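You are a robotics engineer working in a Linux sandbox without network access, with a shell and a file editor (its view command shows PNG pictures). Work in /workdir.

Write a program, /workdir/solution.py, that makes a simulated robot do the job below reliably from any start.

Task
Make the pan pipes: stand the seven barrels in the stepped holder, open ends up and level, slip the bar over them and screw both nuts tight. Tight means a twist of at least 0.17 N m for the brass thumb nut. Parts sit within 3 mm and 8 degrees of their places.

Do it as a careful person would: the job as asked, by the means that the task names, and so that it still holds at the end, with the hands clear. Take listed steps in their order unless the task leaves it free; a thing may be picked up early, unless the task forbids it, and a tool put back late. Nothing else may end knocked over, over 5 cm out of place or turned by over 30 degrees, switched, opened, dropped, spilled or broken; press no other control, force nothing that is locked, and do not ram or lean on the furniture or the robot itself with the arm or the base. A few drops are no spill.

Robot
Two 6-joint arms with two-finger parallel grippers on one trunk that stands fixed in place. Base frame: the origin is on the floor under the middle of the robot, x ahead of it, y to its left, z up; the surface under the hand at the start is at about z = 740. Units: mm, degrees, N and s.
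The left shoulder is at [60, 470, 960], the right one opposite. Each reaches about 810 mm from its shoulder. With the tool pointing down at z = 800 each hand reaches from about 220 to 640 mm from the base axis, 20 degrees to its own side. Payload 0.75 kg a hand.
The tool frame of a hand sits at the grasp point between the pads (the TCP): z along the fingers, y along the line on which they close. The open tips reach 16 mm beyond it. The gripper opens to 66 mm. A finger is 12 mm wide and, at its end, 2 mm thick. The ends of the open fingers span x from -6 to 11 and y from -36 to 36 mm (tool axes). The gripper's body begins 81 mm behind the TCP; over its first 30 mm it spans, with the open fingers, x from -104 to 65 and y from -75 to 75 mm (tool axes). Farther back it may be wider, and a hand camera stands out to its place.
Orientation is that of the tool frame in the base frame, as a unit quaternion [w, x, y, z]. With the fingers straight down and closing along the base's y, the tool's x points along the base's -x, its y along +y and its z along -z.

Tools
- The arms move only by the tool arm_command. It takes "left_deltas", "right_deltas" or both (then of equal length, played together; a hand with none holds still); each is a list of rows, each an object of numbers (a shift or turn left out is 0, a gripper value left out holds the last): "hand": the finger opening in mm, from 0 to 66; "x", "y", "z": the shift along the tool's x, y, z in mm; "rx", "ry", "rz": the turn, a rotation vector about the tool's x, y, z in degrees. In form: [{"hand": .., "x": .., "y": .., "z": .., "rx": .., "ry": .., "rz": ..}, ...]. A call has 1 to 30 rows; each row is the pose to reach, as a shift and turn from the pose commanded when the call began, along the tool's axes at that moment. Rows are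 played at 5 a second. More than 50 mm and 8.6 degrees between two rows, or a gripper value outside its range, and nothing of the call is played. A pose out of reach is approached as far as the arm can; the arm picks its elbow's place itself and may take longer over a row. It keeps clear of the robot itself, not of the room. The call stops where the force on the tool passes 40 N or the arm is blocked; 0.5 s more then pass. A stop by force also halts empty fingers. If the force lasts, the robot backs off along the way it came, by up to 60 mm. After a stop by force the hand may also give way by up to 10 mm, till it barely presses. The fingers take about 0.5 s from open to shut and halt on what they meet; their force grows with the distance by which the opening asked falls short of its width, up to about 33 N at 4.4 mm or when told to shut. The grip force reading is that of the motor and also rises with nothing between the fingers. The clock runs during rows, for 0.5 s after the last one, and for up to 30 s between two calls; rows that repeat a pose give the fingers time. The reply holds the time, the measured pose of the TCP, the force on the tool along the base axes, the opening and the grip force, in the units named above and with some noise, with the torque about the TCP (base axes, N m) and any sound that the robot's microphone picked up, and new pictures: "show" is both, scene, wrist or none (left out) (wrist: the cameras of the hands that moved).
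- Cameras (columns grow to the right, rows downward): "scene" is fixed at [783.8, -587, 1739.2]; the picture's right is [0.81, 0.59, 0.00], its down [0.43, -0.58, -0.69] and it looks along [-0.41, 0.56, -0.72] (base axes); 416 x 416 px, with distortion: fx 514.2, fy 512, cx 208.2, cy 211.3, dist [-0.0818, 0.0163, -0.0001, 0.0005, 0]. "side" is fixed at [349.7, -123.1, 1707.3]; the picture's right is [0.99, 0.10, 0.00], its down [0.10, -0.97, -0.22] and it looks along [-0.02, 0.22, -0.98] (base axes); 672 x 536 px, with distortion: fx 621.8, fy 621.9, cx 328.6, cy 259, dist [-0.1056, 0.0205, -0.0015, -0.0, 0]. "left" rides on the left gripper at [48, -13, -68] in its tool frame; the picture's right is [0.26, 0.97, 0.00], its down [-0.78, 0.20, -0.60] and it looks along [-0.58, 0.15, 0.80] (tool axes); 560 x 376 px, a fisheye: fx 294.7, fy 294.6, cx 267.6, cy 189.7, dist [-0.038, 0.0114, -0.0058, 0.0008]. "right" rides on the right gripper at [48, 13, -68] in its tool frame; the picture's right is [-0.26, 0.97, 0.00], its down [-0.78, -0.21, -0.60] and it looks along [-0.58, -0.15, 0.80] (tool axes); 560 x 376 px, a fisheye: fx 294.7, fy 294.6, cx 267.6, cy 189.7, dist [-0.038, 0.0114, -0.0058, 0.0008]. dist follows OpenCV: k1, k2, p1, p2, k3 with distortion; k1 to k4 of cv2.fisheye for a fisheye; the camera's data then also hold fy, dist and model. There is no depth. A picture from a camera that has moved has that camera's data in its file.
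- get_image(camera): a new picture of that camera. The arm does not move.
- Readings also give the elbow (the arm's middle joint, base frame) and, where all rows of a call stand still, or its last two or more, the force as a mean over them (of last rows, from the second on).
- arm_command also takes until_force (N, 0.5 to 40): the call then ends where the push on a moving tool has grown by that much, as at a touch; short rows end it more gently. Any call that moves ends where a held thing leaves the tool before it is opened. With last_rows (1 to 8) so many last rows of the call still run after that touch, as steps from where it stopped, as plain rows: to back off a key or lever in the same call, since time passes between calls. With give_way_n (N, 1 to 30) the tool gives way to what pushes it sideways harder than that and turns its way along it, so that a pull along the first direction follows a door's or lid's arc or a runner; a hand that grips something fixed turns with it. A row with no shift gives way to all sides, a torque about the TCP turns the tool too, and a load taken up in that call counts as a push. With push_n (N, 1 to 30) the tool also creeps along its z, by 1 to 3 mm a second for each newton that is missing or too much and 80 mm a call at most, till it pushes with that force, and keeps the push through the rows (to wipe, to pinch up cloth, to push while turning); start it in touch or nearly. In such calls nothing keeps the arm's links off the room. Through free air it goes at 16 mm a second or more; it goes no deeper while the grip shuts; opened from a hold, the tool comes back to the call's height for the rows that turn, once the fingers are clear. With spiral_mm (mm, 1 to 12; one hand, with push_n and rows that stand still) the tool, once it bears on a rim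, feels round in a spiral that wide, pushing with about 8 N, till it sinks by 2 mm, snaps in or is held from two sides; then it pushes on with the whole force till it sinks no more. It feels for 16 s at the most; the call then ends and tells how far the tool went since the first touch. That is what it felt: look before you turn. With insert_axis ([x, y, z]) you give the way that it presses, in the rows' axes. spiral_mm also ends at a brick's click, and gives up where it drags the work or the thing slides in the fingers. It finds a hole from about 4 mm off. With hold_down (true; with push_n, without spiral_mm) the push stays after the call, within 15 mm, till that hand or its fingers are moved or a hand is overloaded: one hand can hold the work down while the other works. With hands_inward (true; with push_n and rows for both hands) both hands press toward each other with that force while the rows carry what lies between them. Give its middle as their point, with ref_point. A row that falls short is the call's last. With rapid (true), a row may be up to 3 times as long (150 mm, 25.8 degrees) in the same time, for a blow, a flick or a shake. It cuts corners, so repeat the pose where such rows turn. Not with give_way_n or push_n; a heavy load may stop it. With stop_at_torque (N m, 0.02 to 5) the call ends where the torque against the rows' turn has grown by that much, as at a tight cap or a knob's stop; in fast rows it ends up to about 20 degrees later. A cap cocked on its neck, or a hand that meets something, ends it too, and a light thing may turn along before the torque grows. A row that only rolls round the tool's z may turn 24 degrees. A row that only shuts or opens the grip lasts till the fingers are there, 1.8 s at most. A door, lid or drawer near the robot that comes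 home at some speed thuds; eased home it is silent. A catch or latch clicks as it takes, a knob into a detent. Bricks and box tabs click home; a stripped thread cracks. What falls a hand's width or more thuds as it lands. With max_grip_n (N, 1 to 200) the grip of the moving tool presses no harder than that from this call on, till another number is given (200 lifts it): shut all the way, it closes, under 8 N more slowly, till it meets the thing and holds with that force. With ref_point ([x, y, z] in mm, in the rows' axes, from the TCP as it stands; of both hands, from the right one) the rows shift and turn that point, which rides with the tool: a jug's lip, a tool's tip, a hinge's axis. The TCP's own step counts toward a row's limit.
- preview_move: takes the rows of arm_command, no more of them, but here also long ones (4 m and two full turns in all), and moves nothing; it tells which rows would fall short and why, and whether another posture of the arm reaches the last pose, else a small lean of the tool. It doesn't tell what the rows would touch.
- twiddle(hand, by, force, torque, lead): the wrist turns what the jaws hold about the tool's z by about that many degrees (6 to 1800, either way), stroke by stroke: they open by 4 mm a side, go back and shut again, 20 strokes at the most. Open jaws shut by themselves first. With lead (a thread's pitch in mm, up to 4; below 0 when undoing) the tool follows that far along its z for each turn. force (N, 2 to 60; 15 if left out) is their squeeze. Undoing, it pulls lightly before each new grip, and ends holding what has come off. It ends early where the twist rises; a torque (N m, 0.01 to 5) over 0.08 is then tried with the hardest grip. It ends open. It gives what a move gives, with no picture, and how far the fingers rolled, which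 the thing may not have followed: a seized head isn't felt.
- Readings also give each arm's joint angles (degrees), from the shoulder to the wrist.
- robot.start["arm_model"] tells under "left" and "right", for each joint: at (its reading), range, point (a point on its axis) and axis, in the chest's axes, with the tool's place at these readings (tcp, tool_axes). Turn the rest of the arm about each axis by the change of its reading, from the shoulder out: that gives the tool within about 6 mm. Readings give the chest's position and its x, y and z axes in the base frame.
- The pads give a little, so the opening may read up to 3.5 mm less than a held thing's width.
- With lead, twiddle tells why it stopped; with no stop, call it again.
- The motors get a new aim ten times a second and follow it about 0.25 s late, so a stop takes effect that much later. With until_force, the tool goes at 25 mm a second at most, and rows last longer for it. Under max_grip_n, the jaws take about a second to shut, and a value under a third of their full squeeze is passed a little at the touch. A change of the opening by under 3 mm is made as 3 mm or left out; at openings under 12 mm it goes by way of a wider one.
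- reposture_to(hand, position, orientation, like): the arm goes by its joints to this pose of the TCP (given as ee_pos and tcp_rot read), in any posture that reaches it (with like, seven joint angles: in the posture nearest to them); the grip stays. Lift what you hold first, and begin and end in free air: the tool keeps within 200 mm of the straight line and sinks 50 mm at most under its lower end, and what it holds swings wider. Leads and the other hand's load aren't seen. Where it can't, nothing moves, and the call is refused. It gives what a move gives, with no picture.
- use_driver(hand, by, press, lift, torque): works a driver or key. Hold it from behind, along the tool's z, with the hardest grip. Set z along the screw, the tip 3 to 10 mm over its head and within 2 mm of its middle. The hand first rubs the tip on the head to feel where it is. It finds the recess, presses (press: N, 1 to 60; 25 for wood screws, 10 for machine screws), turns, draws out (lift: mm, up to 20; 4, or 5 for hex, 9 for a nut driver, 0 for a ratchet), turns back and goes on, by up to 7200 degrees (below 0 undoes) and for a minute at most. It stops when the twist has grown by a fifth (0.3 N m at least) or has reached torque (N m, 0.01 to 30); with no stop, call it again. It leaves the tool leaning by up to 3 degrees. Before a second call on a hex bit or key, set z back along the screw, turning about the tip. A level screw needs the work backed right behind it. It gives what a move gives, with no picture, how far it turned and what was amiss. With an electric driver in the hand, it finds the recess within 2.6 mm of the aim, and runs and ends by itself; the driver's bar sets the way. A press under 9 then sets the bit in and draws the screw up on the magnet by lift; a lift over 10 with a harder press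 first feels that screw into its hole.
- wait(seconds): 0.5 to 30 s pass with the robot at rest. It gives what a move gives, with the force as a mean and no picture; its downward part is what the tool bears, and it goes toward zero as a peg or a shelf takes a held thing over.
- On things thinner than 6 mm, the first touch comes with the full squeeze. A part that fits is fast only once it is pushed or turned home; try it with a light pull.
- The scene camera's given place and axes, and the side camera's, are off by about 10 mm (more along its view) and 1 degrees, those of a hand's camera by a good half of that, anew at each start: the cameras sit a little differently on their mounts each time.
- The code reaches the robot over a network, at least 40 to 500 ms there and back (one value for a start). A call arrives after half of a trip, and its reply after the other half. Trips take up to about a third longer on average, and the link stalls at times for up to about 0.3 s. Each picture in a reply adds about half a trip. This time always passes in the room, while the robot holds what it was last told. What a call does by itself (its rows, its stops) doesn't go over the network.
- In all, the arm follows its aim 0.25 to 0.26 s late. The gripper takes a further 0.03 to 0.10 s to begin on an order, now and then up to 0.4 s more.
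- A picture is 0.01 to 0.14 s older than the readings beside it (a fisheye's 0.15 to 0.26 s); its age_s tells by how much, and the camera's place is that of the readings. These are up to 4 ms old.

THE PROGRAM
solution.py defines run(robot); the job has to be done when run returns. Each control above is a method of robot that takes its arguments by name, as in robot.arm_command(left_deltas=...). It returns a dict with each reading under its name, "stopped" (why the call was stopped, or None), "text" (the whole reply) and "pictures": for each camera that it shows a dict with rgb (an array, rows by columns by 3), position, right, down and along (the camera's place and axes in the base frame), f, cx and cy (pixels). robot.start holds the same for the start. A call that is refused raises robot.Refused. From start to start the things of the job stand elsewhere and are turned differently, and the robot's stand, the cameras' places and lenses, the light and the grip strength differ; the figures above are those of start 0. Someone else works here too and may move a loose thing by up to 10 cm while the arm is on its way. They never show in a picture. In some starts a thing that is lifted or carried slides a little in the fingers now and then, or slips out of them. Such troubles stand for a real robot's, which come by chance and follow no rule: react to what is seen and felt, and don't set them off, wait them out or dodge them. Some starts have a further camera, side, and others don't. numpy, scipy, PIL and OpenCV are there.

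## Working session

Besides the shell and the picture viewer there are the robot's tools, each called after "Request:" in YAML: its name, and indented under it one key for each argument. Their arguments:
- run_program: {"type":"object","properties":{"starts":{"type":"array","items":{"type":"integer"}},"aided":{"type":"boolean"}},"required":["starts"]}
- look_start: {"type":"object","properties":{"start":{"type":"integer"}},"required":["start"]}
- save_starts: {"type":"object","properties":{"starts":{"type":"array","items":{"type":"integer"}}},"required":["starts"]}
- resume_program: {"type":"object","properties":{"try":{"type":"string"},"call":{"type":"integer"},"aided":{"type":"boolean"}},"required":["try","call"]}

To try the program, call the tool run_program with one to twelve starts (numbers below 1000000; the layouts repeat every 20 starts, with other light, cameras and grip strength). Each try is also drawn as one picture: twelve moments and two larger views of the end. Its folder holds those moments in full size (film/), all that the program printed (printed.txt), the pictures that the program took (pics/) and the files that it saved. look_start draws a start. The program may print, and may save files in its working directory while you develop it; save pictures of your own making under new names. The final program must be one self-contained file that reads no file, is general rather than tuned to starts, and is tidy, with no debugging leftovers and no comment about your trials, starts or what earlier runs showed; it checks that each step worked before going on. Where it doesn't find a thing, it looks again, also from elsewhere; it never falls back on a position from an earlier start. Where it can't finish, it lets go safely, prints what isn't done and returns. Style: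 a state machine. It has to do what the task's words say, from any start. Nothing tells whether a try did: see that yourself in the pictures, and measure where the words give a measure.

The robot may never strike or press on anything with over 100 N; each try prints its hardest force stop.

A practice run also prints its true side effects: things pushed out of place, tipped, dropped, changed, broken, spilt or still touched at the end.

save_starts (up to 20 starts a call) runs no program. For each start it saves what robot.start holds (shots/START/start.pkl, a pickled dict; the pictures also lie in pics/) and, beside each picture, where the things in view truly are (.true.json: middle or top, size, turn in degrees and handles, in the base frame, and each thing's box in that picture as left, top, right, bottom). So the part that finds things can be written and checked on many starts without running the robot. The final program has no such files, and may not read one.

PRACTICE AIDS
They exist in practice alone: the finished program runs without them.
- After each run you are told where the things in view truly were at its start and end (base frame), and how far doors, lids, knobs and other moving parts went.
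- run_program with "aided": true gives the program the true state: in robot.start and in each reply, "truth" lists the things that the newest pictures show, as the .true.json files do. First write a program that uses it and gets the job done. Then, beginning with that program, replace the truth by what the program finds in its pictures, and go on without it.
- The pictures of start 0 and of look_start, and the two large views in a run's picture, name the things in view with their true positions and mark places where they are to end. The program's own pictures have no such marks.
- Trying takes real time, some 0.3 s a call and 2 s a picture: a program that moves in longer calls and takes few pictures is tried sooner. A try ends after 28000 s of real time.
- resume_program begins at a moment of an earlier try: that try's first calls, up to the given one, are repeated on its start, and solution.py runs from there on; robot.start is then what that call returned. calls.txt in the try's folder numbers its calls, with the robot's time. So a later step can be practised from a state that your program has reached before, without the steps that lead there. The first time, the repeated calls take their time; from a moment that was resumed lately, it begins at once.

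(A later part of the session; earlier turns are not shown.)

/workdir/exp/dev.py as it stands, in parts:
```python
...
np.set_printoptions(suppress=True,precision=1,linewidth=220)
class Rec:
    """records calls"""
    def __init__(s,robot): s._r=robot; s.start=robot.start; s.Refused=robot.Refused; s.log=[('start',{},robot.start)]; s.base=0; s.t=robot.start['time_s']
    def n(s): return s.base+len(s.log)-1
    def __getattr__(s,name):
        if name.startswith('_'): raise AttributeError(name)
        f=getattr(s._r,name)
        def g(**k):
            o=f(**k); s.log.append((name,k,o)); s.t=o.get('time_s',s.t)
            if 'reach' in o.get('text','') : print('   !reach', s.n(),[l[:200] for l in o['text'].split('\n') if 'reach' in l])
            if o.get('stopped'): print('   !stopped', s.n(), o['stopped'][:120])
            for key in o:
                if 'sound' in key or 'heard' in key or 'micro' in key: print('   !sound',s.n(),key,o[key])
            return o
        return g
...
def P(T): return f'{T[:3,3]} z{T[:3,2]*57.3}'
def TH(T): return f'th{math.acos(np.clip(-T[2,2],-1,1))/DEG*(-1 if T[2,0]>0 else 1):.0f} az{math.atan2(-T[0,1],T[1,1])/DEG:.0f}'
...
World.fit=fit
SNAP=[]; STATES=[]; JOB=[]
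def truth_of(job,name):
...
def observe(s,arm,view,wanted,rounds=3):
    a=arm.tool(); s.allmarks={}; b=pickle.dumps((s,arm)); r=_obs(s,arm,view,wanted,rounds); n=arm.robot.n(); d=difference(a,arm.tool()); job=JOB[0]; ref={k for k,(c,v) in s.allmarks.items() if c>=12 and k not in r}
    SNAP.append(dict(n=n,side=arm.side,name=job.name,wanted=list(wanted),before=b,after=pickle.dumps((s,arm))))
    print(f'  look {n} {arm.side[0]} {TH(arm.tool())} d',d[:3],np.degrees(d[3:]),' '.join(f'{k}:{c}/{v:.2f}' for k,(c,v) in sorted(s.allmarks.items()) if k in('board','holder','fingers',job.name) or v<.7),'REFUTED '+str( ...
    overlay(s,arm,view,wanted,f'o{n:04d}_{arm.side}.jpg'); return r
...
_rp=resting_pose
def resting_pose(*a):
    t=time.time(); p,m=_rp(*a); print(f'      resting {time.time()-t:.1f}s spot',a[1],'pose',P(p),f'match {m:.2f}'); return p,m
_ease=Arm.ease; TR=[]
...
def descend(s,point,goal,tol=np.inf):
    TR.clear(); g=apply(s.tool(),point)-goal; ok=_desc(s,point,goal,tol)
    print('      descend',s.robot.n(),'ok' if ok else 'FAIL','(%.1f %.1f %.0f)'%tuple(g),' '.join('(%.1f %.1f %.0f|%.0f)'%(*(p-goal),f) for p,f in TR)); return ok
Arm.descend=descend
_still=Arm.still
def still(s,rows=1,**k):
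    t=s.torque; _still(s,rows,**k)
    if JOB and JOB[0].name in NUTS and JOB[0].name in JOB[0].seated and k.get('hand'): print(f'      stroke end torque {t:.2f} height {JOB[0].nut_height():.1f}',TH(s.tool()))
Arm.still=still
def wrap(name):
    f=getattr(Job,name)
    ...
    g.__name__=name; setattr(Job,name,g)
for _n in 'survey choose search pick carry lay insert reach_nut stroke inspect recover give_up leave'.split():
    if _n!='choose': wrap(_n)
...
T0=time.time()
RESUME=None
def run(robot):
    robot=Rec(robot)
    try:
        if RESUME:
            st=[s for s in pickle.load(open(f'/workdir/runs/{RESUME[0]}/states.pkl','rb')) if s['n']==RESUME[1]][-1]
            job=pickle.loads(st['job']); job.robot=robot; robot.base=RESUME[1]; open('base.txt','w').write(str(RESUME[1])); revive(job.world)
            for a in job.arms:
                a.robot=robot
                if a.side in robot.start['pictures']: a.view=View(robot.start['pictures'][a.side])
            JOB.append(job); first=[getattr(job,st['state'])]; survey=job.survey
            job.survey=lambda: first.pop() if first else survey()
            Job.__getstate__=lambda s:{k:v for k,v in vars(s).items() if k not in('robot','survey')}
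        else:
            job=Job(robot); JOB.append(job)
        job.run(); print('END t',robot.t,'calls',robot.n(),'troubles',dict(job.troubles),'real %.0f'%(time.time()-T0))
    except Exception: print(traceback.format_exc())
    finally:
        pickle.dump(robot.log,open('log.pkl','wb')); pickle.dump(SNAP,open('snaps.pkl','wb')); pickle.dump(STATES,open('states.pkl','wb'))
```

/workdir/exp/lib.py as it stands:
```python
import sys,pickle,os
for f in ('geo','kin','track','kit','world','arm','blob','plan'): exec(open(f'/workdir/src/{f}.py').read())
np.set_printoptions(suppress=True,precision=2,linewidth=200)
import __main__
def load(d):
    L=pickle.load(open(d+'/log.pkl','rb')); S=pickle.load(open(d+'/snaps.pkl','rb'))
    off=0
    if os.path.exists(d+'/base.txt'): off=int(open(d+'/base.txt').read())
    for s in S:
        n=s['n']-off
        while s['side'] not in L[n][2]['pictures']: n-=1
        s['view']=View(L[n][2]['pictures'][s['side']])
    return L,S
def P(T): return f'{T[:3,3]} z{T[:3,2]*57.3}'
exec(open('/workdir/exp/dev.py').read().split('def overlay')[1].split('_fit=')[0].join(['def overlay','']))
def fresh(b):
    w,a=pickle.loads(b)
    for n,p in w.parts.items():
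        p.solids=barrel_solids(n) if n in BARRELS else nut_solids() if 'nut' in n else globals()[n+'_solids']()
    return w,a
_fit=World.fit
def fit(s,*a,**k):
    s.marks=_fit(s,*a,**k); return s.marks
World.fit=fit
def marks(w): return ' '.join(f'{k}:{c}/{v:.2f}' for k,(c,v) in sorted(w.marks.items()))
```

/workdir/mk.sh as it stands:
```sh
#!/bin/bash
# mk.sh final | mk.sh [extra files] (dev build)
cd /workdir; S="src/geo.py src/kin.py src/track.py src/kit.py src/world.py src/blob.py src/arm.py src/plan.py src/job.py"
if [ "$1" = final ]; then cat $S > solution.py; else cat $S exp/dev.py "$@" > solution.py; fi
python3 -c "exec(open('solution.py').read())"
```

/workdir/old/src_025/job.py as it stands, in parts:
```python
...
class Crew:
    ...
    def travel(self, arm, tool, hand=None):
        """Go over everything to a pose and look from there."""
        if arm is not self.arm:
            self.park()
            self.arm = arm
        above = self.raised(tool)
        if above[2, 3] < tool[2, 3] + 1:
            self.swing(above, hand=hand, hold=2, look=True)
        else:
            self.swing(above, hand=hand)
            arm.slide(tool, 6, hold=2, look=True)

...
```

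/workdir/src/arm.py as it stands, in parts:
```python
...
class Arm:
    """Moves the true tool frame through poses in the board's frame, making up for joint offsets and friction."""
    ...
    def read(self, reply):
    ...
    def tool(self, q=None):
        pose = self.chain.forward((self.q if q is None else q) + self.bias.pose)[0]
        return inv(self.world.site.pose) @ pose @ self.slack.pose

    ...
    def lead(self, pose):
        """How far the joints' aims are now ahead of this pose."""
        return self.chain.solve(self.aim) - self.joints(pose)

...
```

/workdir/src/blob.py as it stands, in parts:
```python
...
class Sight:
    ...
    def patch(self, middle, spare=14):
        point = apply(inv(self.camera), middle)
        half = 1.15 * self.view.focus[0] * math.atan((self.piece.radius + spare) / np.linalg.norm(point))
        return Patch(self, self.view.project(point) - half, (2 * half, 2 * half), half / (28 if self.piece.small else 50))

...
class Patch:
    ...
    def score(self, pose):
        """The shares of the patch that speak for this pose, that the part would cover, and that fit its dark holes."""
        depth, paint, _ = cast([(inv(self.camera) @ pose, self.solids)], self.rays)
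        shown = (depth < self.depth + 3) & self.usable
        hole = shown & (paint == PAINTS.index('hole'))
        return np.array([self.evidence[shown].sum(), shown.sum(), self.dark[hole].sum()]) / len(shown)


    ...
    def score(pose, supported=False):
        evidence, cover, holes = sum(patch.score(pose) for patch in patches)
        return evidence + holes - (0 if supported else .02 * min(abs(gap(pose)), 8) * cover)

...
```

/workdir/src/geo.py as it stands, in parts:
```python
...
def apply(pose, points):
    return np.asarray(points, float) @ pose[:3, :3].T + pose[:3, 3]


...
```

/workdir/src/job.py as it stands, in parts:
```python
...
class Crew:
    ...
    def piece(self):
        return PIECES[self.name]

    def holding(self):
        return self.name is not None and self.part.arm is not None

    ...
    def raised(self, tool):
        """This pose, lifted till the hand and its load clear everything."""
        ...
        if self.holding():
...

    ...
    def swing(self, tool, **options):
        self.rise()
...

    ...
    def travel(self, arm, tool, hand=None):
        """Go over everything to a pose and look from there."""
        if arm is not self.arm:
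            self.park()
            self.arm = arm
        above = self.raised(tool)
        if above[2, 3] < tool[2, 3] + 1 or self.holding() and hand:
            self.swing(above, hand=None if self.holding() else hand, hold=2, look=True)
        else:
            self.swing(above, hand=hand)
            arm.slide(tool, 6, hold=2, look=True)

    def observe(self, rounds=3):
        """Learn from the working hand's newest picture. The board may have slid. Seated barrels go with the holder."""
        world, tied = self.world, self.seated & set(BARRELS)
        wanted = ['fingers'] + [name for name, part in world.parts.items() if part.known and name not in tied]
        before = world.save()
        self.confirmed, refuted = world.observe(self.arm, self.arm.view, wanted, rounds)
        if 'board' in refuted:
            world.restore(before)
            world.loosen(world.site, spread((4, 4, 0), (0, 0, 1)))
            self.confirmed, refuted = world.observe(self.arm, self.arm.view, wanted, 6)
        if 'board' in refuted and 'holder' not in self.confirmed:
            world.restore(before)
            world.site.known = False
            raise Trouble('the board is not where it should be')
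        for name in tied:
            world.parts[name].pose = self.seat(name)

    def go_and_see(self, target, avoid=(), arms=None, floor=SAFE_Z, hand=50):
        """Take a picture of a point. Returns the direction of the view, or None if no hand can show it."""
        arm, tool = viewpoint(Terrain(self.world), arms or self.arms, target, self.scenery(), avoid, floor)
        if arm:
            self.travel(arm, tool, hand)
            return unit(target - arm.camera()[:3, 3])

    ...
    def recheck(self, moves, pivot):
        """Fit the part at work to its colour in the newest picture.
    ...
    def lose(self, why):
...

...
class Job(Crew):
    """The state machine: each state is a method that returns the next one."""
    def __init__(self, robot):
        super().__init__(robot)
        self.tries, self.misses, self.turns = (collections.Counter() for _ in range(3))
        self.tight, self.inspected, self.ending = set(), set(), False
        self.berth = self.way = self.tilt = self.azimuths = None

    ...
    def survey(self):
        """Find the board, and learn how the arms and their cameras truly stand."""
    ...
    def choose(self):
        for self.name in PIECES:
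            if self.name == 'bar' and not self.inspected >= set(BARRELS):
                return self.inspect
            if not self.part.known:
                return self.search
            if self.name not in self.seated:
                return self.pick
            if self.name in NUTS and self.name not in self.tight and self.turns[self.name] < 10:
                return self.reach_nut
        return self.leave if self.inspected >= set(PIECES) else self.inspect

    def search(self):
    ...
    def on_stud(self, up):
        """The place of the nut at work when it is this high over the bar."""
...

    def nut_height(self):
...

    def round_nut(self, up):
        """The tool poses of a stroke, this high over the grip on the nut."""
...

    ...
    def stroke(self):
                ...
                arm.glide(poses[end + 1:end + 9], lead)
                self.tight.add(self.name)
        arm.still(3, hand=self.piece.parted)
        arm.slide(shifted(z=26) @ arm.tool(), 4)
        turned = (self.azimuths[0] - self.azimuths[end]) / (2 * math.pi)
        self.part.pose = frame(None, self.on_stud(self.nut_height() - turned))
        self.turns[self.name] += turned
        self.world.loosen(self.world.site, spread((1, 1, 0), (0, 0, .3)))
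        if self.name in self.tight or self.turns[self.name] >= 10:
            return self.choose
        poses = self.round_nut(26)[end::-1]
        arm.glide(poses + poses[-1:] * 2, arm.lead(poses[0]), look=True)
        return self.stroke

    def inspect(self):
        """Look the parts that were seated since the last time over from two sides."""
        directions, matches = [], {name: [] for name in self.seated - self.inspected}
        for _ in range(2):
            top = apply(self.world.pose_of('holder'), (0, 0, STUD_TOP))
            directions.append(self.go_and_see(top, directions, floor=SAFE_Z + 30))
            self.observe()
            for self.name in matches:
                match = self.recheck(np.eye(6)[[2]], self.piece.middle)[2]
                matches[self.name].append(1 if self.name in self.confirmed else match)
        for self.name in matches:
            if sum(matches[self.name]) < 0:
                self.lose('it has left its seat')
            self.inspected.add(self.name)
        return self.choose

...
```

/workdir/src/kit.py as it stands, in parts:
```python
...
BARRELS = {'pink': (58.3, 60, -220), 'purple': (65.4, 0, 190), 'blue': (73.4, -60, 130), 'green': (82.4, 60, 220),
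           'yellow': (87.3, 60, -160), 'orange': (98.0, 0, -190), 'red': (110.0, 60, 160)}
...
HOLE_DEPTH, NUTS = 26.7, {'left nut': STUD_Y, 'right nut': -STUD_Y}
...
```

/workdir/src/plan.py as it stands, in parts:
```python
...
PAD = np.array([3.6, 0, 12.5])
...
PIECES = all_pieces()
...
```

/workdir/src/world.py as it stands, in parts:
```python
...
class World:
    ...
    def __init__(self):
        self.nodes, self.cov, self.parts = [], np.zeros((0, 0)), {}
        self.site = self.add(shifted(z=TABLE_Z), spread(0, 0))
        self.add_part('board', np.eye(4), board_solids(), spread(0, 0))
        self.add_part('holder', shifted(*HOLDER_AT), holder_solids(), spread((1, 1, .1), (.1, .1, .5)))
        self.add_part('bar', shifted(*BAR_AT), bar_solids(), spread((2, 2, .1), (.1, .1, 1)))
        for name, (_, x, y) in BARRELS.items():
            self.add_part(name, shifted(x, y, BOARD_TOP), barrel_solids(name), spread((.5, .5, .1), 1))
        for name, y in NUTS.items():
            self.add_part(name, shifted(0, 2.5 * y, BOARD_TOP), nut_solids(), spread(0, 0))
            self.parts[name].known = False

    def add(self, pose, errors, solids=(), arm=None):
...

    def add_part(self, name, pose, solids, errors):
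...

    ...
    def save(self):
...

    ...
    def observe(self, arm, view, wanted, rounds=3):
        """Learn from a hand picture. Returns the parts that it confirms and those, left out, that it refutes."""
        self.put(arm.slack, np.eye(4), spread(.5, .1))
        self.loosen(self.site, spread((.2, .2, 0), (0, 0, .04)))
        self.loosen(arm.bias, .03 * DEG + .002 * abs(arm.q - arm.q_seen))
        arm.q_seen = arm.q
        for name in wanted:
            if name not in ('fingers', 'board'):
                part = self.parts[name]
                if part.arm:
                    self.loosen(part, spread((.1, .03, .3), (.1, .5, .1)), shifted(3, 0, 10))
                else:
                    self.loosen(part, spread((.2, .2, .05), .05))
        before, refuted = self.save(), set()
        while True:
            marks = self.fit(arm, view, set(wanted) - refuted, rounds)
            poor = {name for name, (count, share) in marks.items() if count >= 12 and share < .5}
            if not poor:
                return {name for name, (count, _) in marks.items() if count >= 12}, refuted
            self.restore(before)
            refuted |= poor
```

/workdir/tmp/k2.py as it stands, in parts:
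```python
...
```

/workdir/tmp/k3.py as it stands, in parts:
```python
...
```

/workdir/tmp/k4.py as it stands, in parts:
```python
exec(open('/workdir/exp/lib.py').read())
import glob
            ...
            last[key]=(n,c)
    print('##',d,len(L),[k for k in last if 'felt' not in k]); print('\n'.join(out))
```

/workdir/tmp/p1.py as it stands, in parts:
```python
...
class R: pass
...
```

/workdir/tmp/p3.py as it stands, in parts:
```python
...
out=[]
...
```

```bash
cd /workdir; cat > tmp/ed.py <<'E'
def sub(f,a,b):
    f='/workdir/'+f; s=open(f).read(); assert s.count(a)==1,(f,a,s.count(a)); open(f,'w').write(s.replace(a,b))
E
python3 - <<'E'
exec(open('tmp/ed.py').read())
sub('src/world.py','''        """Learn from a hand picture. Returns the parts that it confirms and those, left out, that it refutes."""''',
'''        """Learn from a hand picture.

        Returns the parts that it confirms, and the number of edge points of each that it refutes and leaves out.
        """''')
sub('src/world.py',"before, refuted = self.save(), set()","before, refuted = self.save(), collections.Counter()")
sub('src/world.py',"set(wanted) - refuted","set(wanted) - set(refuted)")
sub('src/world.py',"poor = {name for name,","poor = {name: count for name,")
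sub('src/world.py',"refuted |= poor","refuted.update(poor)")
sub('src/world.py',"        self.add_part('board',","        self.site.known = False\n        self.add_part('board',")
sub('src/job.py',"        if 'board' in refuted:\n","        if refuted['board'] > 100:\n")
sub('src/job.py',"if 'board' in refuted and 'holder'","if refuted['board'] > 100 and 'holder'")
sub('src/job.py'," + 1 or self.holding() and hand:\n            self.swing(above, hand=None if self.holding() else hand, hold=2"," + 1:\n            self.swing(above, hand=hand, hold=2")
sub('src/job.py',"            self.travel(arm, tool, hand)\n","            self.travel(arm, *(self.raised(tool), None) if self.holding() else (tool, hand))\n")
sub('src/job.py',"not self.inspected >= set(BARRELS):","not self.inspected:")
sub('src/job.py',"        return self.leave if self.inspected >= set(PIECES) else self.inspect\n","        return self.leave\n")
sub('src/job.py',"set(), set(), False","set(), False, False")
sub('src/job.py','''        """Look the parts that were seated since the last time over from two sides."""
        directions, matches = [], {name: [] for name in self.seated - self.inspected}
''','''        """Look the barrels over from two sides before the bar goes on."""
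        directions, matches = [], collections.Counter()
''')
sub('src/job.py','''            for self.name in matches:
                match = self.recheck(np.eye(6)[[2]], self.piece.middle)[2]
                matches[self.name].append(1 if self.name in self.confirmed else match)
        for self.name in matches:
            if sum(matches[self.name]) < 0:
                self.lose('it has left its seat')
            self.inspected.add(self.name)
''','''            for self.name in BARRELS:
                matches[self.name] += self.recheck(np.eye(6)[[2]], self.piece.middle)[2]
        for self.name in BARRELS:
            if matches[self.name] < 0:
                self.lose('it has left its seat')
        self.inspected = True
''')
sub('src/job.py','''        if self.name in self.tight or self.turns[self.name] >= 10:
            return self.choose
        poses = self.round_nut(26)[end::-1]
        arm.glide(poses + poses[-1:] * 2, arm.lead(poses[0]), look=True)
        return self.stroke
''','''        if self.name in self.tight or self.turns[self.name] >= 10:
            return self.choose
        poses = self.round_nut(26)[end::-1]
        arm.glide(poses + poses[-1:] * 2, arm.lead(poses[0]), look=True)
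        return self.stroke
''')
# dev
sub('exp/dev.py',"""            o=f(**k); s.log""","""            if s.t-s.start['time_s']>CAP or time.time()-T0>REALCAP: raise KeyboardInterrupt
            o=f(**k); s.log""")
sub('exp/dev.py',"RESUME=None\n","RESUME=None; CAP=2400; REALCAP=3000\n")
sub('exp/dev.py',"    except Exception: print(traceback.format_exc())","    except KeyboardInterrupt: print('CAPPED t',robot.t)\n    except Exception: print(traceback.format_exc())")
sub('exp/dev.py',"if c>=12 and k not in r}","if c>=12 and k not in r[0]}")
sub('exp/dev.py',"""    t=time.time(); p,m=_rp(*a); print(f'      resting {time.time()-t:.1f}s spot',a[1],'pose',P(p),f'match {m:.2f}'); return p,m""",
"""    t=time.time(); p=_rp(*a); m=''
    if p is not None:
        pa=[x.patch(a[1]) for x in a[0]]; e,c,h=sum(x.score(p) for x in pa); m=f'{P(p)} match {e/c:.2f} holes {h/c:.3f} stray {sum(np.maximum(x.evidence,0).mean() for x in pa)/e-1:.2f}'
    print(f'      resting {time.time()-t:.1f}s spot',a[1],m); return p""")
sub('exp/dev.py',"'ok' if ok else 'FAIL'","'%.1f'%ok")
sub('exp/dev.py',"""_still=Arm.still
def still(s,rows=1,**k):
    t=s.torque; _still(s,rows,**k)
    if JOB and JOB[0].name in NUTS and JOB[0].name in JOB[0].seated and k.get('hand'): print(f'      stroke end torque {t:.2f} height {JOB[0].nut_height():.1f}',TH(s.tool()))
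Arm.still=still
""","""_glide=Arm.glide
def glide(s,poses,lead,**k):
    n=s.robot.n()
    try: _glide(s,poses,lead,**k)
    finally:
        job=JOB[0]; o=s.robot.log[-1][2]; w,x,y,z=o[s.side+'_tcp_rot']; R=Rotation.from_quat([x,y,z,w]).as_matrix()
        tr=[(t['centre'],t['tilt']) for c in s.robot.log[n-s.robot.base+1:] for t in c[2].get('truth') or [] if 'holder' in t['name']]
        print(f"      glide {len(poses)} torque {-R[:,2]@o[s.side+'_moment']:.2f} F {o[s.side+'_force']} w {s.width} height {job.nut_height():.1f} turns {job.turns[job.name]:.1f}",TH(s.tool()),'pad',apply(s.tool(),PAD)-job.on_stud(0),tr)
Arm.glide=glide
""")
sub('exp/dev.py',"'survey choose search","'wake survey choose search")
sub('exp/dev.py',"""first=[getattr(job,st['state'])]; survey=job.survey
            job.survey=lambda: first.pop() if first else survey()
            Job.__getstate__=lambda s:{k:v for k,v in vars(s).items() if k not in('robot','survey')}
""","""Job.wake=lambda s:getattr(s,st['state'])
""")
sub('exp/dev.py',"'troubles',dict(job.troubles),","")
E
./mk.sh && grep -n "follow(\|\.torque\|troubles" src/*.py exp/dev.py; python3 tmp/p3.py 2>&1 | tail -70 | cut -c1-130
```

```text
start 0 [398.  95. 740.]
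  red       0.10s l th   0 az   -0 room 35 j456 0,62,28 -> True l th   0 az   -0 room 27 j456 0,70,40 drop 2 tip 94 [40. 35. 75.]
  orange    0.08s l th -30 az  105 room 11 j456 13,45,154 -> True l th -30 az   90 room 27 j456 36,47,99 drop 2 tip 82 [31. 28. 94
  yellow    0.07s l th -40 az  105 room 12 j456 32,33,131 -> True l th -40 az   90 room 25 j456 52,45,85 drop 2 tip 72 [30. 29. 96
  green     0.07s l th   0 az   -0 room 35 j456 0,55,21 -> True l th   0 az   90 room 20 j456 0,75,134 drop 2 tip 66 [44. 42. 63.]
  blue      0.07s l th   0 az   -0 room 27 j456 0,47,41 -> True l th   0 az   90 room 18 j456 0,77,135 drop 2 tip 57 [45. 44. 58.]
  purple    0.07s l th -10 az -150 room 21 j456 -14,41,-106 -> True l th -10 az   90 room 20 j456 8,67,131 drop 2 tip 49 [44. 42. 
  pink      0.07s r th -30 az  -75 room 21 j456 37,53,82 -> True r th -30 az -105 room 16 j456 18,47,145 drop 2 tip 42 [49. 46. 61
  bar       0.04s l th   0 az  -90 room 20 j456 -0,56,-36 -> True l th   0 az  -90 room 19 j456 -0,75,-45 drop 0 tip 4 [45. 43. 62
  left nut  0.07s l th   0 az   -0 room 23 j456 0,51,22 -> True l th   0 az   -0 room 31 j456 0,68,37 drop 0 tip 5 [37. 31. 82.]
  right nut 0.06s r th -20 az   90 room 24 j456 -12,62,-26 -> True r th -20 az -165 room 15 j456 -15,63,-134 drop 0 tip 5 [56. 47.
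start 1 [398.  45. 740.]
  red       0.08s l th   0 az   -0 room 30 j456 0,65,33 -> True l th   0 az  165 room 16 j456 -0,75,-151 drop 2 tip 94 [45. 41. 64
  orange    0.08s r th -40 az  -75 room 32 j456 53,52,67 -> True r th -40 az -105 room 14 j456 27,36,138 drop 2 tip 83 [50. 48. 63
  yellow    0.07s r th -30 az  -75 room 23 j456 35,57,86 -> True r th -30 az -105 room 13 j456 16,49,148 drop 2 tip 71 [50. 49. 55
  green     0.08s l th -10 az -150 room 29 j456 -12,49,-111 -> True l th -10 az   90 room 18 j456 8,69,133 drop 2 tip 66 [45. 44. 
  blue      0.07s l th -10 az -150 room 28 j456 -13,48,-89 -> True l th -10 az   90 room 15 j456 7,72,135 drop 2 tip 57 [46. 47. 5
  purple    0.07s l th -20 az -150 room 23 j456 -29,43,-84 -> True l th -20 az   90 room 17 j456 16,61,129 drop 2 tip 49 [45. 45. 
  pink      0.08s r th -20 az  -75 room 25 j456 25,53,88 -> True r th -20 az -105 room 19 j456 11,56,147 drop 2 tip 42 [47. 43. 64
  bar       0.04s l th  -5 az   90 room 17 j456 3,55,144 -> True l th  -5 az   90 room 14 j456 4,75,136 drop 0 tip 4 [46. 48. 54.]
  left nut  0.06s l th   0 az   -0 room 18 j456 0,56,28 -> True l th   0 az   -0 room 25 j456 0,72,41 drop 0 tip 5 [41. 37. 71.]
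  right nut 0.06s r th -10 az   -0 room 30 j456 8,51,33 -> True r th -10 az  -75 room 16 j456 9,75,118 drop 0 tip 5 [45. 46. 54.]
start 2 [448.  45. 740.]
  red       0.06s l th -10 az -150 room 26 j456 -10,64,-111 -> True l th -10 az  165 room 16 j456 -5,66,-151 drop 2 tip 94 [43. 43
  orange    0.07s r th -50 az  135 room 15 j456 -49,80,-58 -> True r th -50 az -105 room 10 j456 46,32,118 drop 2 tip 83 [45. 52. 
  yellow    0.07s r th -40 az  165 room 19 j456 -49,51,-85 -> True r th -40 az -105 room  9 j456 28,42,134 drop 2 tip 72 [45. 53. 
  green     0.06s l th -20 az -150 room 28 j456 -24,48,-103 -> True l th -20 az   90 room 14 j456 17,66,124 drop 2 tip 66 [39. 48.
  blue      0.06s l th -30 az -150 room 32 j456 -39,52,-68 -> True l th -30 az   90 room 15 j456 28,57,116 drop 2 tip 58 [38. 47. 
  purple    0.07s l th -30 az -150 room 25 j456 -43,45,-75 -> True l th -30 az   90 room 12 j456 27,59,118 drop 2 tip 50 [39. 50. 
  pink      0.07s r th -30 az  -75 room 17 j456 35,60,79 -> True r th -30 az -105 room 16 j456 21,49,136 drop 2 tip 42 [42. 46. 62
  bar       0.04s l th -15 az   90 room 16 j456 13,48,131 -> True l th -15 az   90 room 11 j456 12,71,127 drop 0 tip 4 [40. 51. 48
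  left nut  0.07s l th   0 az   -0 room 25 j456 0,45,34 -> True l th   0 az   -0 room 16 j456 0,80,38 drop 0 tip 5 [38. 46. 54.]
  right nut 0.06s r th -10 az  -75 room 20 j456 13,51,86 -> True r th -10 az -165 room  9 j456 -5,77,-148 drop 0 tip 5 [47. 53. 42
start 3 [348.  45. 740.]
  red       0.09s l th   0 az   -0 room 37 j456 0,60,37 -> True l th   0 az   -0 room 27 j456 0,70,48 drop 2 tip 94 [48. 35. 75.]
  orange    0.08s r th  30 az   -0 room 19 j456 -43,39,92 -> True r th  30 az   75 room 16 j456 13,46,-26 drop 2 tip 82 [56. 46. 6
  yellow    0.08s r th -20 az  -75 room 30 j456 24,52,99 -> True r th -20 az -105 room  9 j456 8,59,158 drop 2 tip 71 [56. 48. 54.
  green     0.09s l th   0 az   -0 room 32 j456 0,52,30 -> True l th   0 az   90 room 20 j456 0,76,142 drop 2 tip 66 [52. 42. 62.]
  blue      0.09s l th   0 az   -0 room 27 j456 0,47,52 -> True l th   0 az   90 room 16 j456 0,78,143 drop 2 tip 57 [53. 46. 56.]
  purple    0.08s l th -10 az -150 room 22 j456 -15,42,-94 -> True l th -10 az   90 room 20 j456 7,67,139 drop 2 tip 49 [52. 42. 6
  pink      0.08s r th -10 az  -75 room 29 j456 13,49,103 -> True r th -10 az  -75 room 17 j456 9,71,124 drop 2 tip 42 [51. 45. 58
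  bar       0.04s l th   0 az  -90 room 18 j456 -0,58,-28 -> True l th   0 az  -90 room 18 j456 -0,76,-38 drop 0 tip 4 [52. 44. 60
  left nut  0.06s l th   0 az  -45 room 15 j456 -0,35,-1 -> True l th   0 az  -45 room 32 j456 -0,67,0 drop 0 tip 5 [45. 30. 83.]
  right nut 0.07s r th   0 az   45 room 10 j456 0,30,-1 -> True r th   0 az   45 room 18 j456 0,78,7 drop 0 tip 5 [52. 44. 58.]
start 4 [398. 145. 740.]
  red       0.09s l th   0 az   -0 room 38 j456 0,59,22 -> True l th   0 az   -0 room 32 j456 0,66,35 drop 2 tip 94 [35. 30. 85.]
  orange    0.08s l th  20 az  -60 room 15 j456 2,54,-4 -> True l th  20 az   75 room 25 j456 -18,80,124 drop 2 tip 82 [44. 37. 73
  yellow    0.07s l th -20 az  150 room 11 j456 -9,56,-153 -> True l th -20 az -105 room 21 j456 -17,83,-55 drop 2 tip 71 [46. 41.
  green     0.07s l th   0 az   -0 room 33 j456 0,53,15 -> True l th   0 az   90 room 27 j456 0,69,130 drop 2 tip 66 [40. 35. 76.]
  blue      0.08s l th   0 az   -0 room 24 j456 0,44,35 -> True l th   0 az   90 room 25 j456 0,71,131 drop 2 tip 57 [41. 37. 72.]
  purple    0.08s l th   0 az   -0 room 25 j456 0,45,22 -> True l th   0 az   90 room 23 j456 0,73,133 drop 2 tip 49 [43. 39. 68.]
  pink      0.07s r th -40 az  -75 room 15 j456 49,55,77 -> True r th -40 az -105 room 12 j456 25,38,141 drop 2 tip 43 [51. 50. 57
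  bar       0.04s l th   0 az  -90 room 26 j456 -0,50,-40 -> True l th   0 az  -90 room 26 j456 -0,69,-49 drop 0 tip 4 [41. 36. 75
  left nut  0.07s l th -10 az  -75 room 18 j456 -11,40,-36 -> True l th -10 az -150 room 38 j456 -11,58,-108 drop 0 tip 5 [36. 23.
  right nut 0.06s r th  30 az  105 room 19 j456 49,39,-112 -> True r th  30 az   45 room 15 j456 -7,46,14 drop 0 tip 7 [56. 47. 58
start 10 [348.  95. 740.]
  red       0.08s l th   0 az   -0 room 37 j456 0,57,31 -> True l th   0 az   -0 room 33 j456 0,65,44 drop 2 tip 94 [44. 29. 87.]
  orange    0.08s l th  30 az  -75 room 16 j456 11,40,-21 -> True l th  30 az  -90 room 22 j456 37,42,-80 drop 2 tip 82 [ 36.  22.
  yellow    0.08s l th  30 az  -45 room 14 j456 -11,40,21 -> True l th  30 az  -90 room 22 j456 36,42,-77 drop 2 tip 71 [ 38.  24.
  green     0.08s l th   0 az   -0 room 30 j456 0,50,24 -> True l th   0 az   90 room 28 j456 0,69,138 drop 2 tip 66 [48. 34. 76.]
  blue      0.08s l th   0 az   -0 room 23 j456 0,44,47 -> True l th   0 az   90 room 25 j456 0,71,139 drop 2 tip 57 [49. 37. 72.]
  purple    0.07s l th   0 az   -0 room 23 j456 0,43,32 -> True l th   0 az   90 room 22 j456 0,73,141 drop 2 tip 49 [51. 40. 67.]
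  pink      0.08s r th  20 az  -75 room 16 j456 -16,77,132 -> True r th  20 az   75 room 16 j456 8,58,-23 drop 2 tip 42 [55. 46. 5
  bar       0.04s l th   0 az  -90 room 24 j456 -0,52,-31 -> True l th   0 az  -90 room 26 j456 -0,69,-41 drop 0 tip 4 [49. 36. 75
  left nut  0.07s l th -10 az  -75 room 16 j456 -8,40,-24 -> True l th -10 az -150 room 39 j456 -11,59,-98 drop 0 tip 5 [46. 22. 9
  right nut 0.07s r th -10 az -165 room 13 j456 -6,49,-152 -> True r th -10 az -165 room 16 j456 -7,72,-135 drop 0 tip 5 [58. 46. 
```

```bash
cd /workdir; df -h /workdir | tail -1; du -sh runs; python3 - <<'E'
exec(open('tmp/ed.py').read())
sub('exp/dev.py','''class Rec:''','''class Stream(list):
    def __init__(s,name): s.f=open(name,'wb')
    def append(s,x):
        pickle.dump(x,s.f); s.f.flush()
        if isinstance(x,tuple): list.append(s,(x[0],x[1],{k:v for k,v in x[2].items() if k!='pictures'}))
def unstream(name):
    f=open(name,'rb'); out=[]
    while True:
        try: out.append(pickle.load(f))
        except (EOFError,pickle.UnpicklingError): return out[0] if len(out)==1 and isinstance(out[0],list) else out
class Rec:''')
sub('exp/dev.py',"s.log=[('start',{},robot.start)];","s.log=Stream('log.pkl'); s.log.append(('start',{},robot.start));")
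sub('exp/dev.py',"SNAP=[]; STATES=[]; JOB=[]","JOB=[]")
sub('exp/dev.py',"    robot=Rec(robot)\n","    global SNAP,STATES\n    robot=Rec(robot); SNAP=Stream('snaps.pkl'); STATES=Stream('states.pkl')\n")
sub('exp/dev.py',"pickle.load(open(f'/workdir/runs/{RESUME[0]}/states.pkl','rb'))","unstream(f'/workdir/runs/{RESUME[0]}/states.pkl')")
sub('exp/dev.py',"""    finally:
        pickle.dump(robot.log,open('log.pkl','wb')); pickle.dump(SNAP,open('snaps.pkl','wb')); pickle.dump(STATES,open('states.pkl','wb'))""","""    print('\\n'.join(['.']*60))""")
sub('exp/lib.py',"pickle.load(open(d+'/log.pkl','rb')); S=pickle.load(open(d+'/snaps.pkl','rb'))","unstream(d+'/log.pkl'); S=unstream(d+'/snaps.pkl')")
sub('exp/lib.py',"def load(d):","""def unstream(name):
    f=open(name,'rb'); out=[]
    while True:
        try: out.append(pickle.load(f))
        except (EOFError,pickle.UnpicklingError): return out[0] if len(out)==1 and isinstance(out[0],list) else out
def load(d):""")
import glob
for f in ('tmp/k2.py','tmp/k3.py','tmp/k4.py'):
    s=open(f).read(); import re; s=re.sub(r"pickle.load\(open\((f'runs/\{\w+\}/log.pkl'),'rb'\)\)",r"unstream(\1)",s); open(f,'w').write(s)
E
sed -i "s/print('\\\\n'.join(\['.'\]\*60))/print('\\\\n'.join(['.'*60]*60))/" exp/dev.py; tail -5 exp/dev.py; ./mk.sh
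```

```text
/dev/vda        252G  4.4G   77G   6% /
2.4G	runs
            job=Job(robot); JOB.append(job)
        job.run(); print('END t',robot.t,'calls',robot.n(),'real %.0f'%(time.time()-T0))
    except KeyboardInterrupt: print('CAPPED t',robot.t)
    except Exception: print(traceback.format_exc())
    print('\n'.join(['.'*60]*60))
```

Request:
run_program:
  starts: [1,2,9,10,11,17]
  aided: true

```text
start 1: the program ran to its end; ended at 1446 s after 703 calls; force stops 0; side effects: none; picture: runs/026_start1/film.png
truly, at the start (base frame, mm): red felt pen barrel middle [458.0, 205.0, 806.0], turned -90.0 degrees; orange felt pen barrel middle [398.0, -145.0, 800.0], turned -90.0 degrees; yellow felt pen barrel middle [458.0, -115.0, 794.0], turned -90.0 degrees; green felt pen barrel middle [458.0, 265.0, 792.0], turned -90.0 degrees; blue felt pen barrel middle [338.0, 175.0, 788.0], turned -90.0 degrees; purple felt pen barrel middle [398.0, 235.0, 784.0], turned -90.0 degrees; pink felt pen barrel middle [458.0, -175.0, 780.0], turned -90.0 degrees; slotted brown bar middle [348.0, 25.0, 763.0], turned -90.0 degrees; brass thumb nut middle [497.0, 234.0, 758.0], turned -176.0 degrees; brass thumb nut middle [342.0, -214.0, 758.0], turned -142.0 degrees; stepped pipe holder middle [443.0, 45.0, 806.0], turned -90.0 degrees; pan pipes kit board middle [398.0, 45.0, 758.0], turned -90.0 degrees
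truly, at the end (base frame, mm): red felt pen barrel middle [443.0, 94.0, 820.0], turned 75.0 degrees; orange felt pen barrel middle [443.0, 78.0, 828.0], turned -165.0 degrees; yellow felt pen barrel middle [338.0, -165.0, 794.0], turned -135.0 degrees; green felt pen barrel middle [458.0, 265.0, 792.0], turned -90.0 degrees; blue felt pen barrel middle [338.0, 175.0, 788.0], turned -90.0 degrees; purple felt pen barrel middle [398.0, 235.0, 784.0], turned -90.0 degrees; pink felt pen barrel middle [458.0, -175.0, 780.0], turned -90.0 degrees; slotted brown bar middle [348.0, 25.0, 763.0], turned -90.0 degrees; brass thumb nut middle [497.0, 234.0, 758.0], turned -176.0 degrees; brass thumb nut middle [342.0, -214.0, 758.0], turned -142.0 degrees; orange t-shirt middle [694.0, -444.0, 776.0], its own corners (two of the hem, then the upper outer ends) [[698.0, -523.0, 745.0], [690.0, -451.0, 745.0], [792.0, -394.0, 745.0], [617.0, -499.0, 745.0]], the middle of its top edge [717.0, -360.0, 749.0], 20% lying open
...........................................................
............................................................
............................................................
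............................................................
............................................................
............................................................
............................................................
............................................................
............................................................
............................................................
............................................................
............................................................
............................................................
............................................................
............................................................
............................................................
............................................................
............................................................
............................................................
............................................................
............................................................
............................................................
............................................................
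............................................................
............................................................
............................................................
............................................................
............................................................
............................................................
............................................................
............................................................
............................................................
............................................................
............................................................
............................................................
............................................................
............................................................
............................................................
............................................................
............................................................
............................................................

start 2: the program ran to its end; ended at 1217 s after 554 calls; force stops 0; side effects: none; picture: runs/026_start2/film.png
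truly, at the start (base frame, mm): red felt pen barrel middle [508.0, 205.0, 806.0], turned -90.0 degrees; orange felt pen barrel middle [448.0, -145.0, 800.0], turned -90.0 degrees; yellow felt pen barrel middle [508.0, -115.0, 794.0], turned -90.0 degrees; green felt pen barrel middle [508.0, 265.0, 792.0], turned -90.0 degrees; blue felt pen barrel middle [388.0, 175.0, 788.0], turned -90.0 degrees; purple felt pen barrel middle [448.0, 235.0, 784.0], turned -90.0 degrees; pink felt pen barrel middle [508.0, -175.0, 780.0], turned -90.0 degrees; slotted brown bar middle [398.0, 25.0, 763.0], turned -90.0 degrees; brass thumb nut middle [409.0, 233.0, 758.0], turned 81.0 degrees; brass thumb nut middle [502.0, -275.0, 747.0], turned 123.0 degrees; stepped pipe holder middle [493.0, 45.0, 806.0], turned -90.0 degrees; pan pipes kit board middle [448.0, 45.0, 758.0], turned -90.0 degrees
truly, at the end (base frame, mm): red felt pen barrel middle [492.0, 94.0, 833.0], turned 45.0 degrees; orange felt pen barrel middle [492.0, 77.0, 837.0], turned -105.0 degrees; yellow felt pen barrel middle [493.0, 60.0, 840.0], turned -120.0 degrees; green felt pen barrel middle [493.0, 43.0, 840.0], turned -75.0 degrees; blue felt pen barrel middle [493.0, 26.0, 843.0], turned -82.0 degrees; purple felt pen barrel middle [493.0, 9.0, 844.0], turned -78.0 degrees; pink felt pen barrel middle [494.0, -8.0, 846.0], turned -15.0 degrees; slotted brown bar middle [493.0, 41.0, 858.0], turned -90.0 degrees; brass thumb nut middle [409.0, 26.0, 758.0], turned -153.0 degrees; brass thumb nut middle [502.0, -275.0, 747.0], turned 123.0 degrees
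...........................................................
............................................................
............................................................
............................................................
............................................................
............................................................
............................................................
............................................................
............................................................
............................................................
............................................................
............................................................
............................................................
............................................................
............................................................
............................................................
............................................................
............................................................
............................................................
............................................................
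............................................................
............................................................
............................................................
............................................................
............................................................
............................................................
............................................................
............................................................
............................................................
............................................................
............................................................
............................................................
............................................................
............................................................
............................................................
............................................................
............................................................
............................................................
............................................................
............................................................
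............................................................

start 9: the program ran to its end; ended at 1765 s after 609 calls; force stops 0; side effects: none; picture: runs/026_start9/film.png
truly, at the start (base frame, mm): red felt pen barrel middle [458.0, 255.0, 806.0], turned -90.0 degrees; orange felt pen barrel middle [398.0, -95.0, 800.0], turned -90.0 degrees; yellow felt pen barrel middle [458.0, -65.0, 794.0], turned -90.0 degrees; green felt pen barrel middle [458.0, 315.0, 792.0], turned -90.0 degrees; blue felt pen barrel middle [338.0, 225.0, 788.0], turned -90.0 degrees; purple felt pen barrel middle [398.0, 285.0, 784.0], turned -90.0 degrees; pink felt pen barrel middle [458.0, -125.0, 780.0], turned -90.0 degrees; slotted brown bar middle [348.0, 75.0, 763.0], turned -90.0 degrees; brass thumb nut middle [290.0, 248.0, 758.0], turned -175.0 degrees; brass thumb nut middle [321.0, -154.0, 758.0], turned -110.0 degrees; stepped pipe holder middle [443.0, 95.0, 806.0], turned -90.0 degrees; pan pipes kit board middle [398.0, 95.0, 758.0], turned -90.0 degrees
truly, at the end (base frame, mm): red felt pen barrel middle [444.0, 146.0, 814.0], turned 75.0 degrees; orange felt pen barrel middle [443.0, 129.0, 820.0], turned -120.0 degrees; yellow felt pen barrel middle [444.0, 111.0, 826.0], turned -135.0 degrees; green felt pen barrel middle [444.0, 94.0, 828.0], turned -175.0 degrees; blue felt pen barrel middle [444.0, 77.0, 832.0], turned 45.0 degrees; purple felt pen barrel middle [444.0, 60.0, 836.0], turned -48.0 degrees; pink felt pen barrel middle [444.0, 43.0, 840.0], turned -105.0 degrees; slotted brown bar middle [443.0, 94.0, 846.0], turned -90.0 degrees; brass thumb nut middle [444.0, 182.0, 857.0], turned 74.0 degrees; brass thumb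 nut middle [443.0, 6.0, 857.0], turned 57.0 degrees
...........................................................
............................................................
............................................................
............................................................
............................................................
............................................................
............................................................
............................................................
............................................................
............................................................
............................................................
............................................................
............................................................
............................................................
............................................................
............................................................
............................................................
............................................................
............................................................
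............................................................
............................................................
............................................................
............................................................
............................................................
............................................................
............................................................
............................................................
............................................................
............................................................
............................................................
............................................................
............................................................
............................................................
............................................................
............................................................
............................................................
............................................................
............................................................
............................................................
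............................................................
............................................................

start 10: the program ran to its end; ended at 1472 s after 492 calls; force stops 0; side effects: none; picture: runs/026_start10/film.png
truly, at the start (base frame, mm): red felt pen barrel middle [408.0, 255.0, 806.0], turned -90.0 degrees; orange felt pen barrel middle [348.0, -95.0, 800.0], turned -90.0 degrees; yellow felt pen barrel middle [408.0, -65.0, 794.0], turned -90.0 degrees; green felt pen barrel middle [408.0, 315.0, 792.0], turned -90.0 degrees; blue felt pen barrel middle [288.0, 225.0, 788.0], turned -90.0 degrees; purple felt pen barrel middle [348.0, 285.0, 784.0], turned -90.0 degrees; pink felt pen barrel middle [408.0, -125.0, 780.0], turned -90.0 degrees; slotted brown bar middle [298.0, 75.0, 763.0], turned -90.0 degrees; brass thumb nut middle [270.0, 288.0, 758.0], turned 119.0 degrees; brass thumb nut middle [497.0, -123.0, 747.0], turned -67.0 degrees; stepped pipe holder middle [393.0, 95.0, 806.0], turned -90.0 degrees; pan pipes kit board middle [348.0, 95.0, 758.0], turned -90.0 degrees
truly, at the end (base frame, mm): red felt pen barrel middle [393.0, 146.0, 814.0], turned -89.0 degrees; orange felt pen barrel middle [393.0, 129.0, 820.0], turned -89.0 degrees; yellow felt pen barrel middle [393.0, 112.0, 826.0], turned -135.0 degrees; green felt pen barrel middle [393.0, 95.0, 828.0], turned 119.0 degrees; blue felt pen barrel middle [393.0, 78.0, 832.0], turned 2.0 degrees; purple felt pen barrel middle [393.0, 61.0, 836.0], turned -105.0 degrees; pink felt pen barrel middle [393.0, 44.0, 840.0], turned -126.0 degrees; slotted brown bar middle [392.0, 94.0, 846.0], turned -90.0 degrees; brass thumb nut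 middle [393.0, 183.0, 857.0], turned 157.0 degrees; brass thumb nut middle [393.0, 7.0, 857.0], turned -133.0 degrees; orange t-shirt middle [644.0, -394.0, 776.0], its own corners (two of the hem, then the upper outer ends) [[648.0, -473.0, 745.0], [640.0, -401.0, 745.0], [742.0, -344.0, 745.0], [567.0, -449.0, 745.0]], the middle of its top edge [667.0, -310.0, 749.0], 20% lying open; white washing tub middle [653.0, -397.0, 780.0], turned 0.0 degrees
...........................................................
............................................................
............................................................
............................................................
............................................................
............................................................
............................................................
............................................................
............................................................
............................................................
............................................................
............................................................
............................................................
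............................................................
............................................................
............................................................
............................................................
............................................................
............................................................
............................................................
............................................................
............................................................
............................................................
............................................................
............................................................
............................................................
............................................................
............................................................
............................................................
............................................................
............................................................
............................................................
............................................................
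............................................................
............................................................
............................................................
............................................................
............................................................
............................................................
............................................................
............................................................

start 11: the program ran to its end; ended at 1996 s after 650 calls; force stops 0; side effects: none; picture: runs/026_start11/film.png
truly, at the start (base frame, mm): red felt pen barrel middle [458.0, 255.0, 806.0], turned -90.0 degrees; orange felt pen barrel middle [398.0, -95.0, 800.0], turned -90.0 degrees; yellow felt pen barrel middle [458.0, -65.0, 794.0], turned -90.0 degrees; green felt pen barrel middle [458.0, 315.0, 792.0], turned -90.0 degrees; blue felt pen barrel middle [338.0, 225.0, 788.0], turned -90.0 degrees; purple felt pen barrel middle [398.0, 285.0, 784.0], turned -90.0 degrees; pink felt pen barrel middle [458.0, -125.0, 780.0], turned -90.0 degrees; slotted brown bar middle [348.0, 75.0, 763.0], turned -90.0 degrees; brass thumb nut middle [297.0, 251.0, 758.0], turned -24.0 degrees; brass thumb nut middle [453.0, -175.0, 751.0], turned 18.0 degrees; stepped pipe holder middle [443.0, 95.0, 806.0], turned -90.0 degrees; pan pipes kit board middle [398.0, 95.0, 758.0], turned -90.0 degrees
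truly, at the end (base frame, mm): red felt pen barrel middle [443.0, 146.0, 814.0], turned -75.0 degrees; orange felt pen barrel middle [443.0, 129.0, 820.0], turned -116.0 degrees; yellow felt pen barrel middle [443.0, 112.0, 826.0], turned -135.0 degrees; green felt pen barrel middle [443.0, 95.0, 828.0], turned -118.0 degrees; blue felt pen barrel middle [443.0, 78.0, 832.0], turned -6.0 degrees; purple felt pen barrel middle [443.0, 61.0, 836.0], turned 15.0 degrees; pink felt pen barrel middle [443.0, 44.0, 840.0], turned -135.0 degrees; slotted brown bar middle [443.0, 94.0, 846.0], turned -91.0 degrees; brass thumb nut middle [443.0, 183.0, 857.0], turned 14.0 degrees; brass thumb nut middle [443.0, 7.0, 857.0], turned -179.0 degrees
...........................................................
............................................................
............................................................
............................................................
............................................................
............................................................
............................................................
............................................................
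............................................................
............................................................
............................................................
............................................................
............................................................
............................................................
............................................................
............................................................
............................................................
............................................................
............................................................
............................................................
............................................................
............................................................
............................................................
............................................................
............................................................
............................................................
............................................................
............................................................
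............................................................
............................................................
............................................................
............................................................
............................................................
............................................................
............................................................
............................................................
............................................................
............................................................
............................................................
............................................................
............................................................

start 17: the program ran to its end; ended at 1760 s after 548 calls; force stops 0; side effects: none; picture: runs/026_start17/film.png
truly, at the start (base frame, mm): red felt pen barrel middle [408.0, 205.0, 806.0], turned -90.0 degrees; orange felt pen barrel middle [348.0, -145.0, 800.0], turned -90.0 degrees; yellow felt pen barrel middle [408.0, -115.0, 794.0], turned -90.0 degrees; green felt pen barrel middle [408.0, 265.0, 792.0], turned -90.0 degrees; blue felt pen barrel middle [288.0, 175.0, 788.0], turned -90.0 degrees; purple felt pen barrel middle [348.0, 235.0, 784.0], turned -90.0 degrees; pink felt pen barrel middle [408.0, -175.0, 780.0], turned -90.0 degrees; slotted brown bar middle [298.0, 25.0, 763.0], turned -90.0 degrees; brass thumb nut middle [494.0, 188.0, 747.0], turned -76.0 degrees; brass thumb nut middle [372.0, -185.0, 758.0], turned -100.0 degrees; stepped pipe holder middle [393.0, 45.0, 806.0], turned -90.0 degrees; pan pipes kit board middle [348.0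, 45.0, 758.0], turned -90.0 degrees
truly, at the end (base frame, mm): red felt pen barrel middle [393.0, 97.0, 814.0], turned -90.0 degrees; orange felt pen barrel middle [393.0, 80.0, 820.0], turned -166.0 degrees; yellow felt pen barrel middle [393.0, 63.0, 826.0], turned -2.0 degrees; green felt pen barrel middle [393.0, 46.0, 828.0], turned -76.0 degrees; blue felt pen barrel middle [393.0, 29.0, 832.0], turned 45.0 degrees; purple felt pen barrel middle [393.0, 12.0, 836.0], turned -93.0 degrees; pink felt pen barrel middle [393.0, -6.0, 840.0], turned -135.0 degrees; slotted brown bar middle [393.0, 45.0, 846.0], turned -90.0 degrees; brass thumb nut middle [393.0, 133.0, 857.0], turned 28.0 degrees; brass thumb nut middle [393.0, -43.0, 857.0], turned 175.0 degrees; orange t-shirt middle [644.0, -444.0, 776.0], its own corners (two of the hem, then the upper outer ends) [[648.0, -523.0, 745.0], [640.0, -451.0, 745.0], [742.0, -395.0, 745.0], [567.0, -499.0, 745.0]], the middle of its top edge [667.0, -360.0, 749.0], 20% lying open; white washing tub middle [653.0, -447.0, 780.0], turned 0.0 degrees
...........................................................
............................................................
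............................................................
............................................................
............................................................
............................................................
............................................................
............................................................
............................................................
............................................................
............................................................
............................................................
............................................................
............................................................
............................................................
............................................................
............................................................
............................................................
............................................................
............................................................
............................................................
............................................................
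............................................................
............................................................
............................................................
............................................................
............................................................
............................................................
............................................................
............................................................
............................................................
............................................................
............................................................
............................................................
............................................................
............................................................
............................................................
............................................................
............................................................
............................................................
............................................................
```

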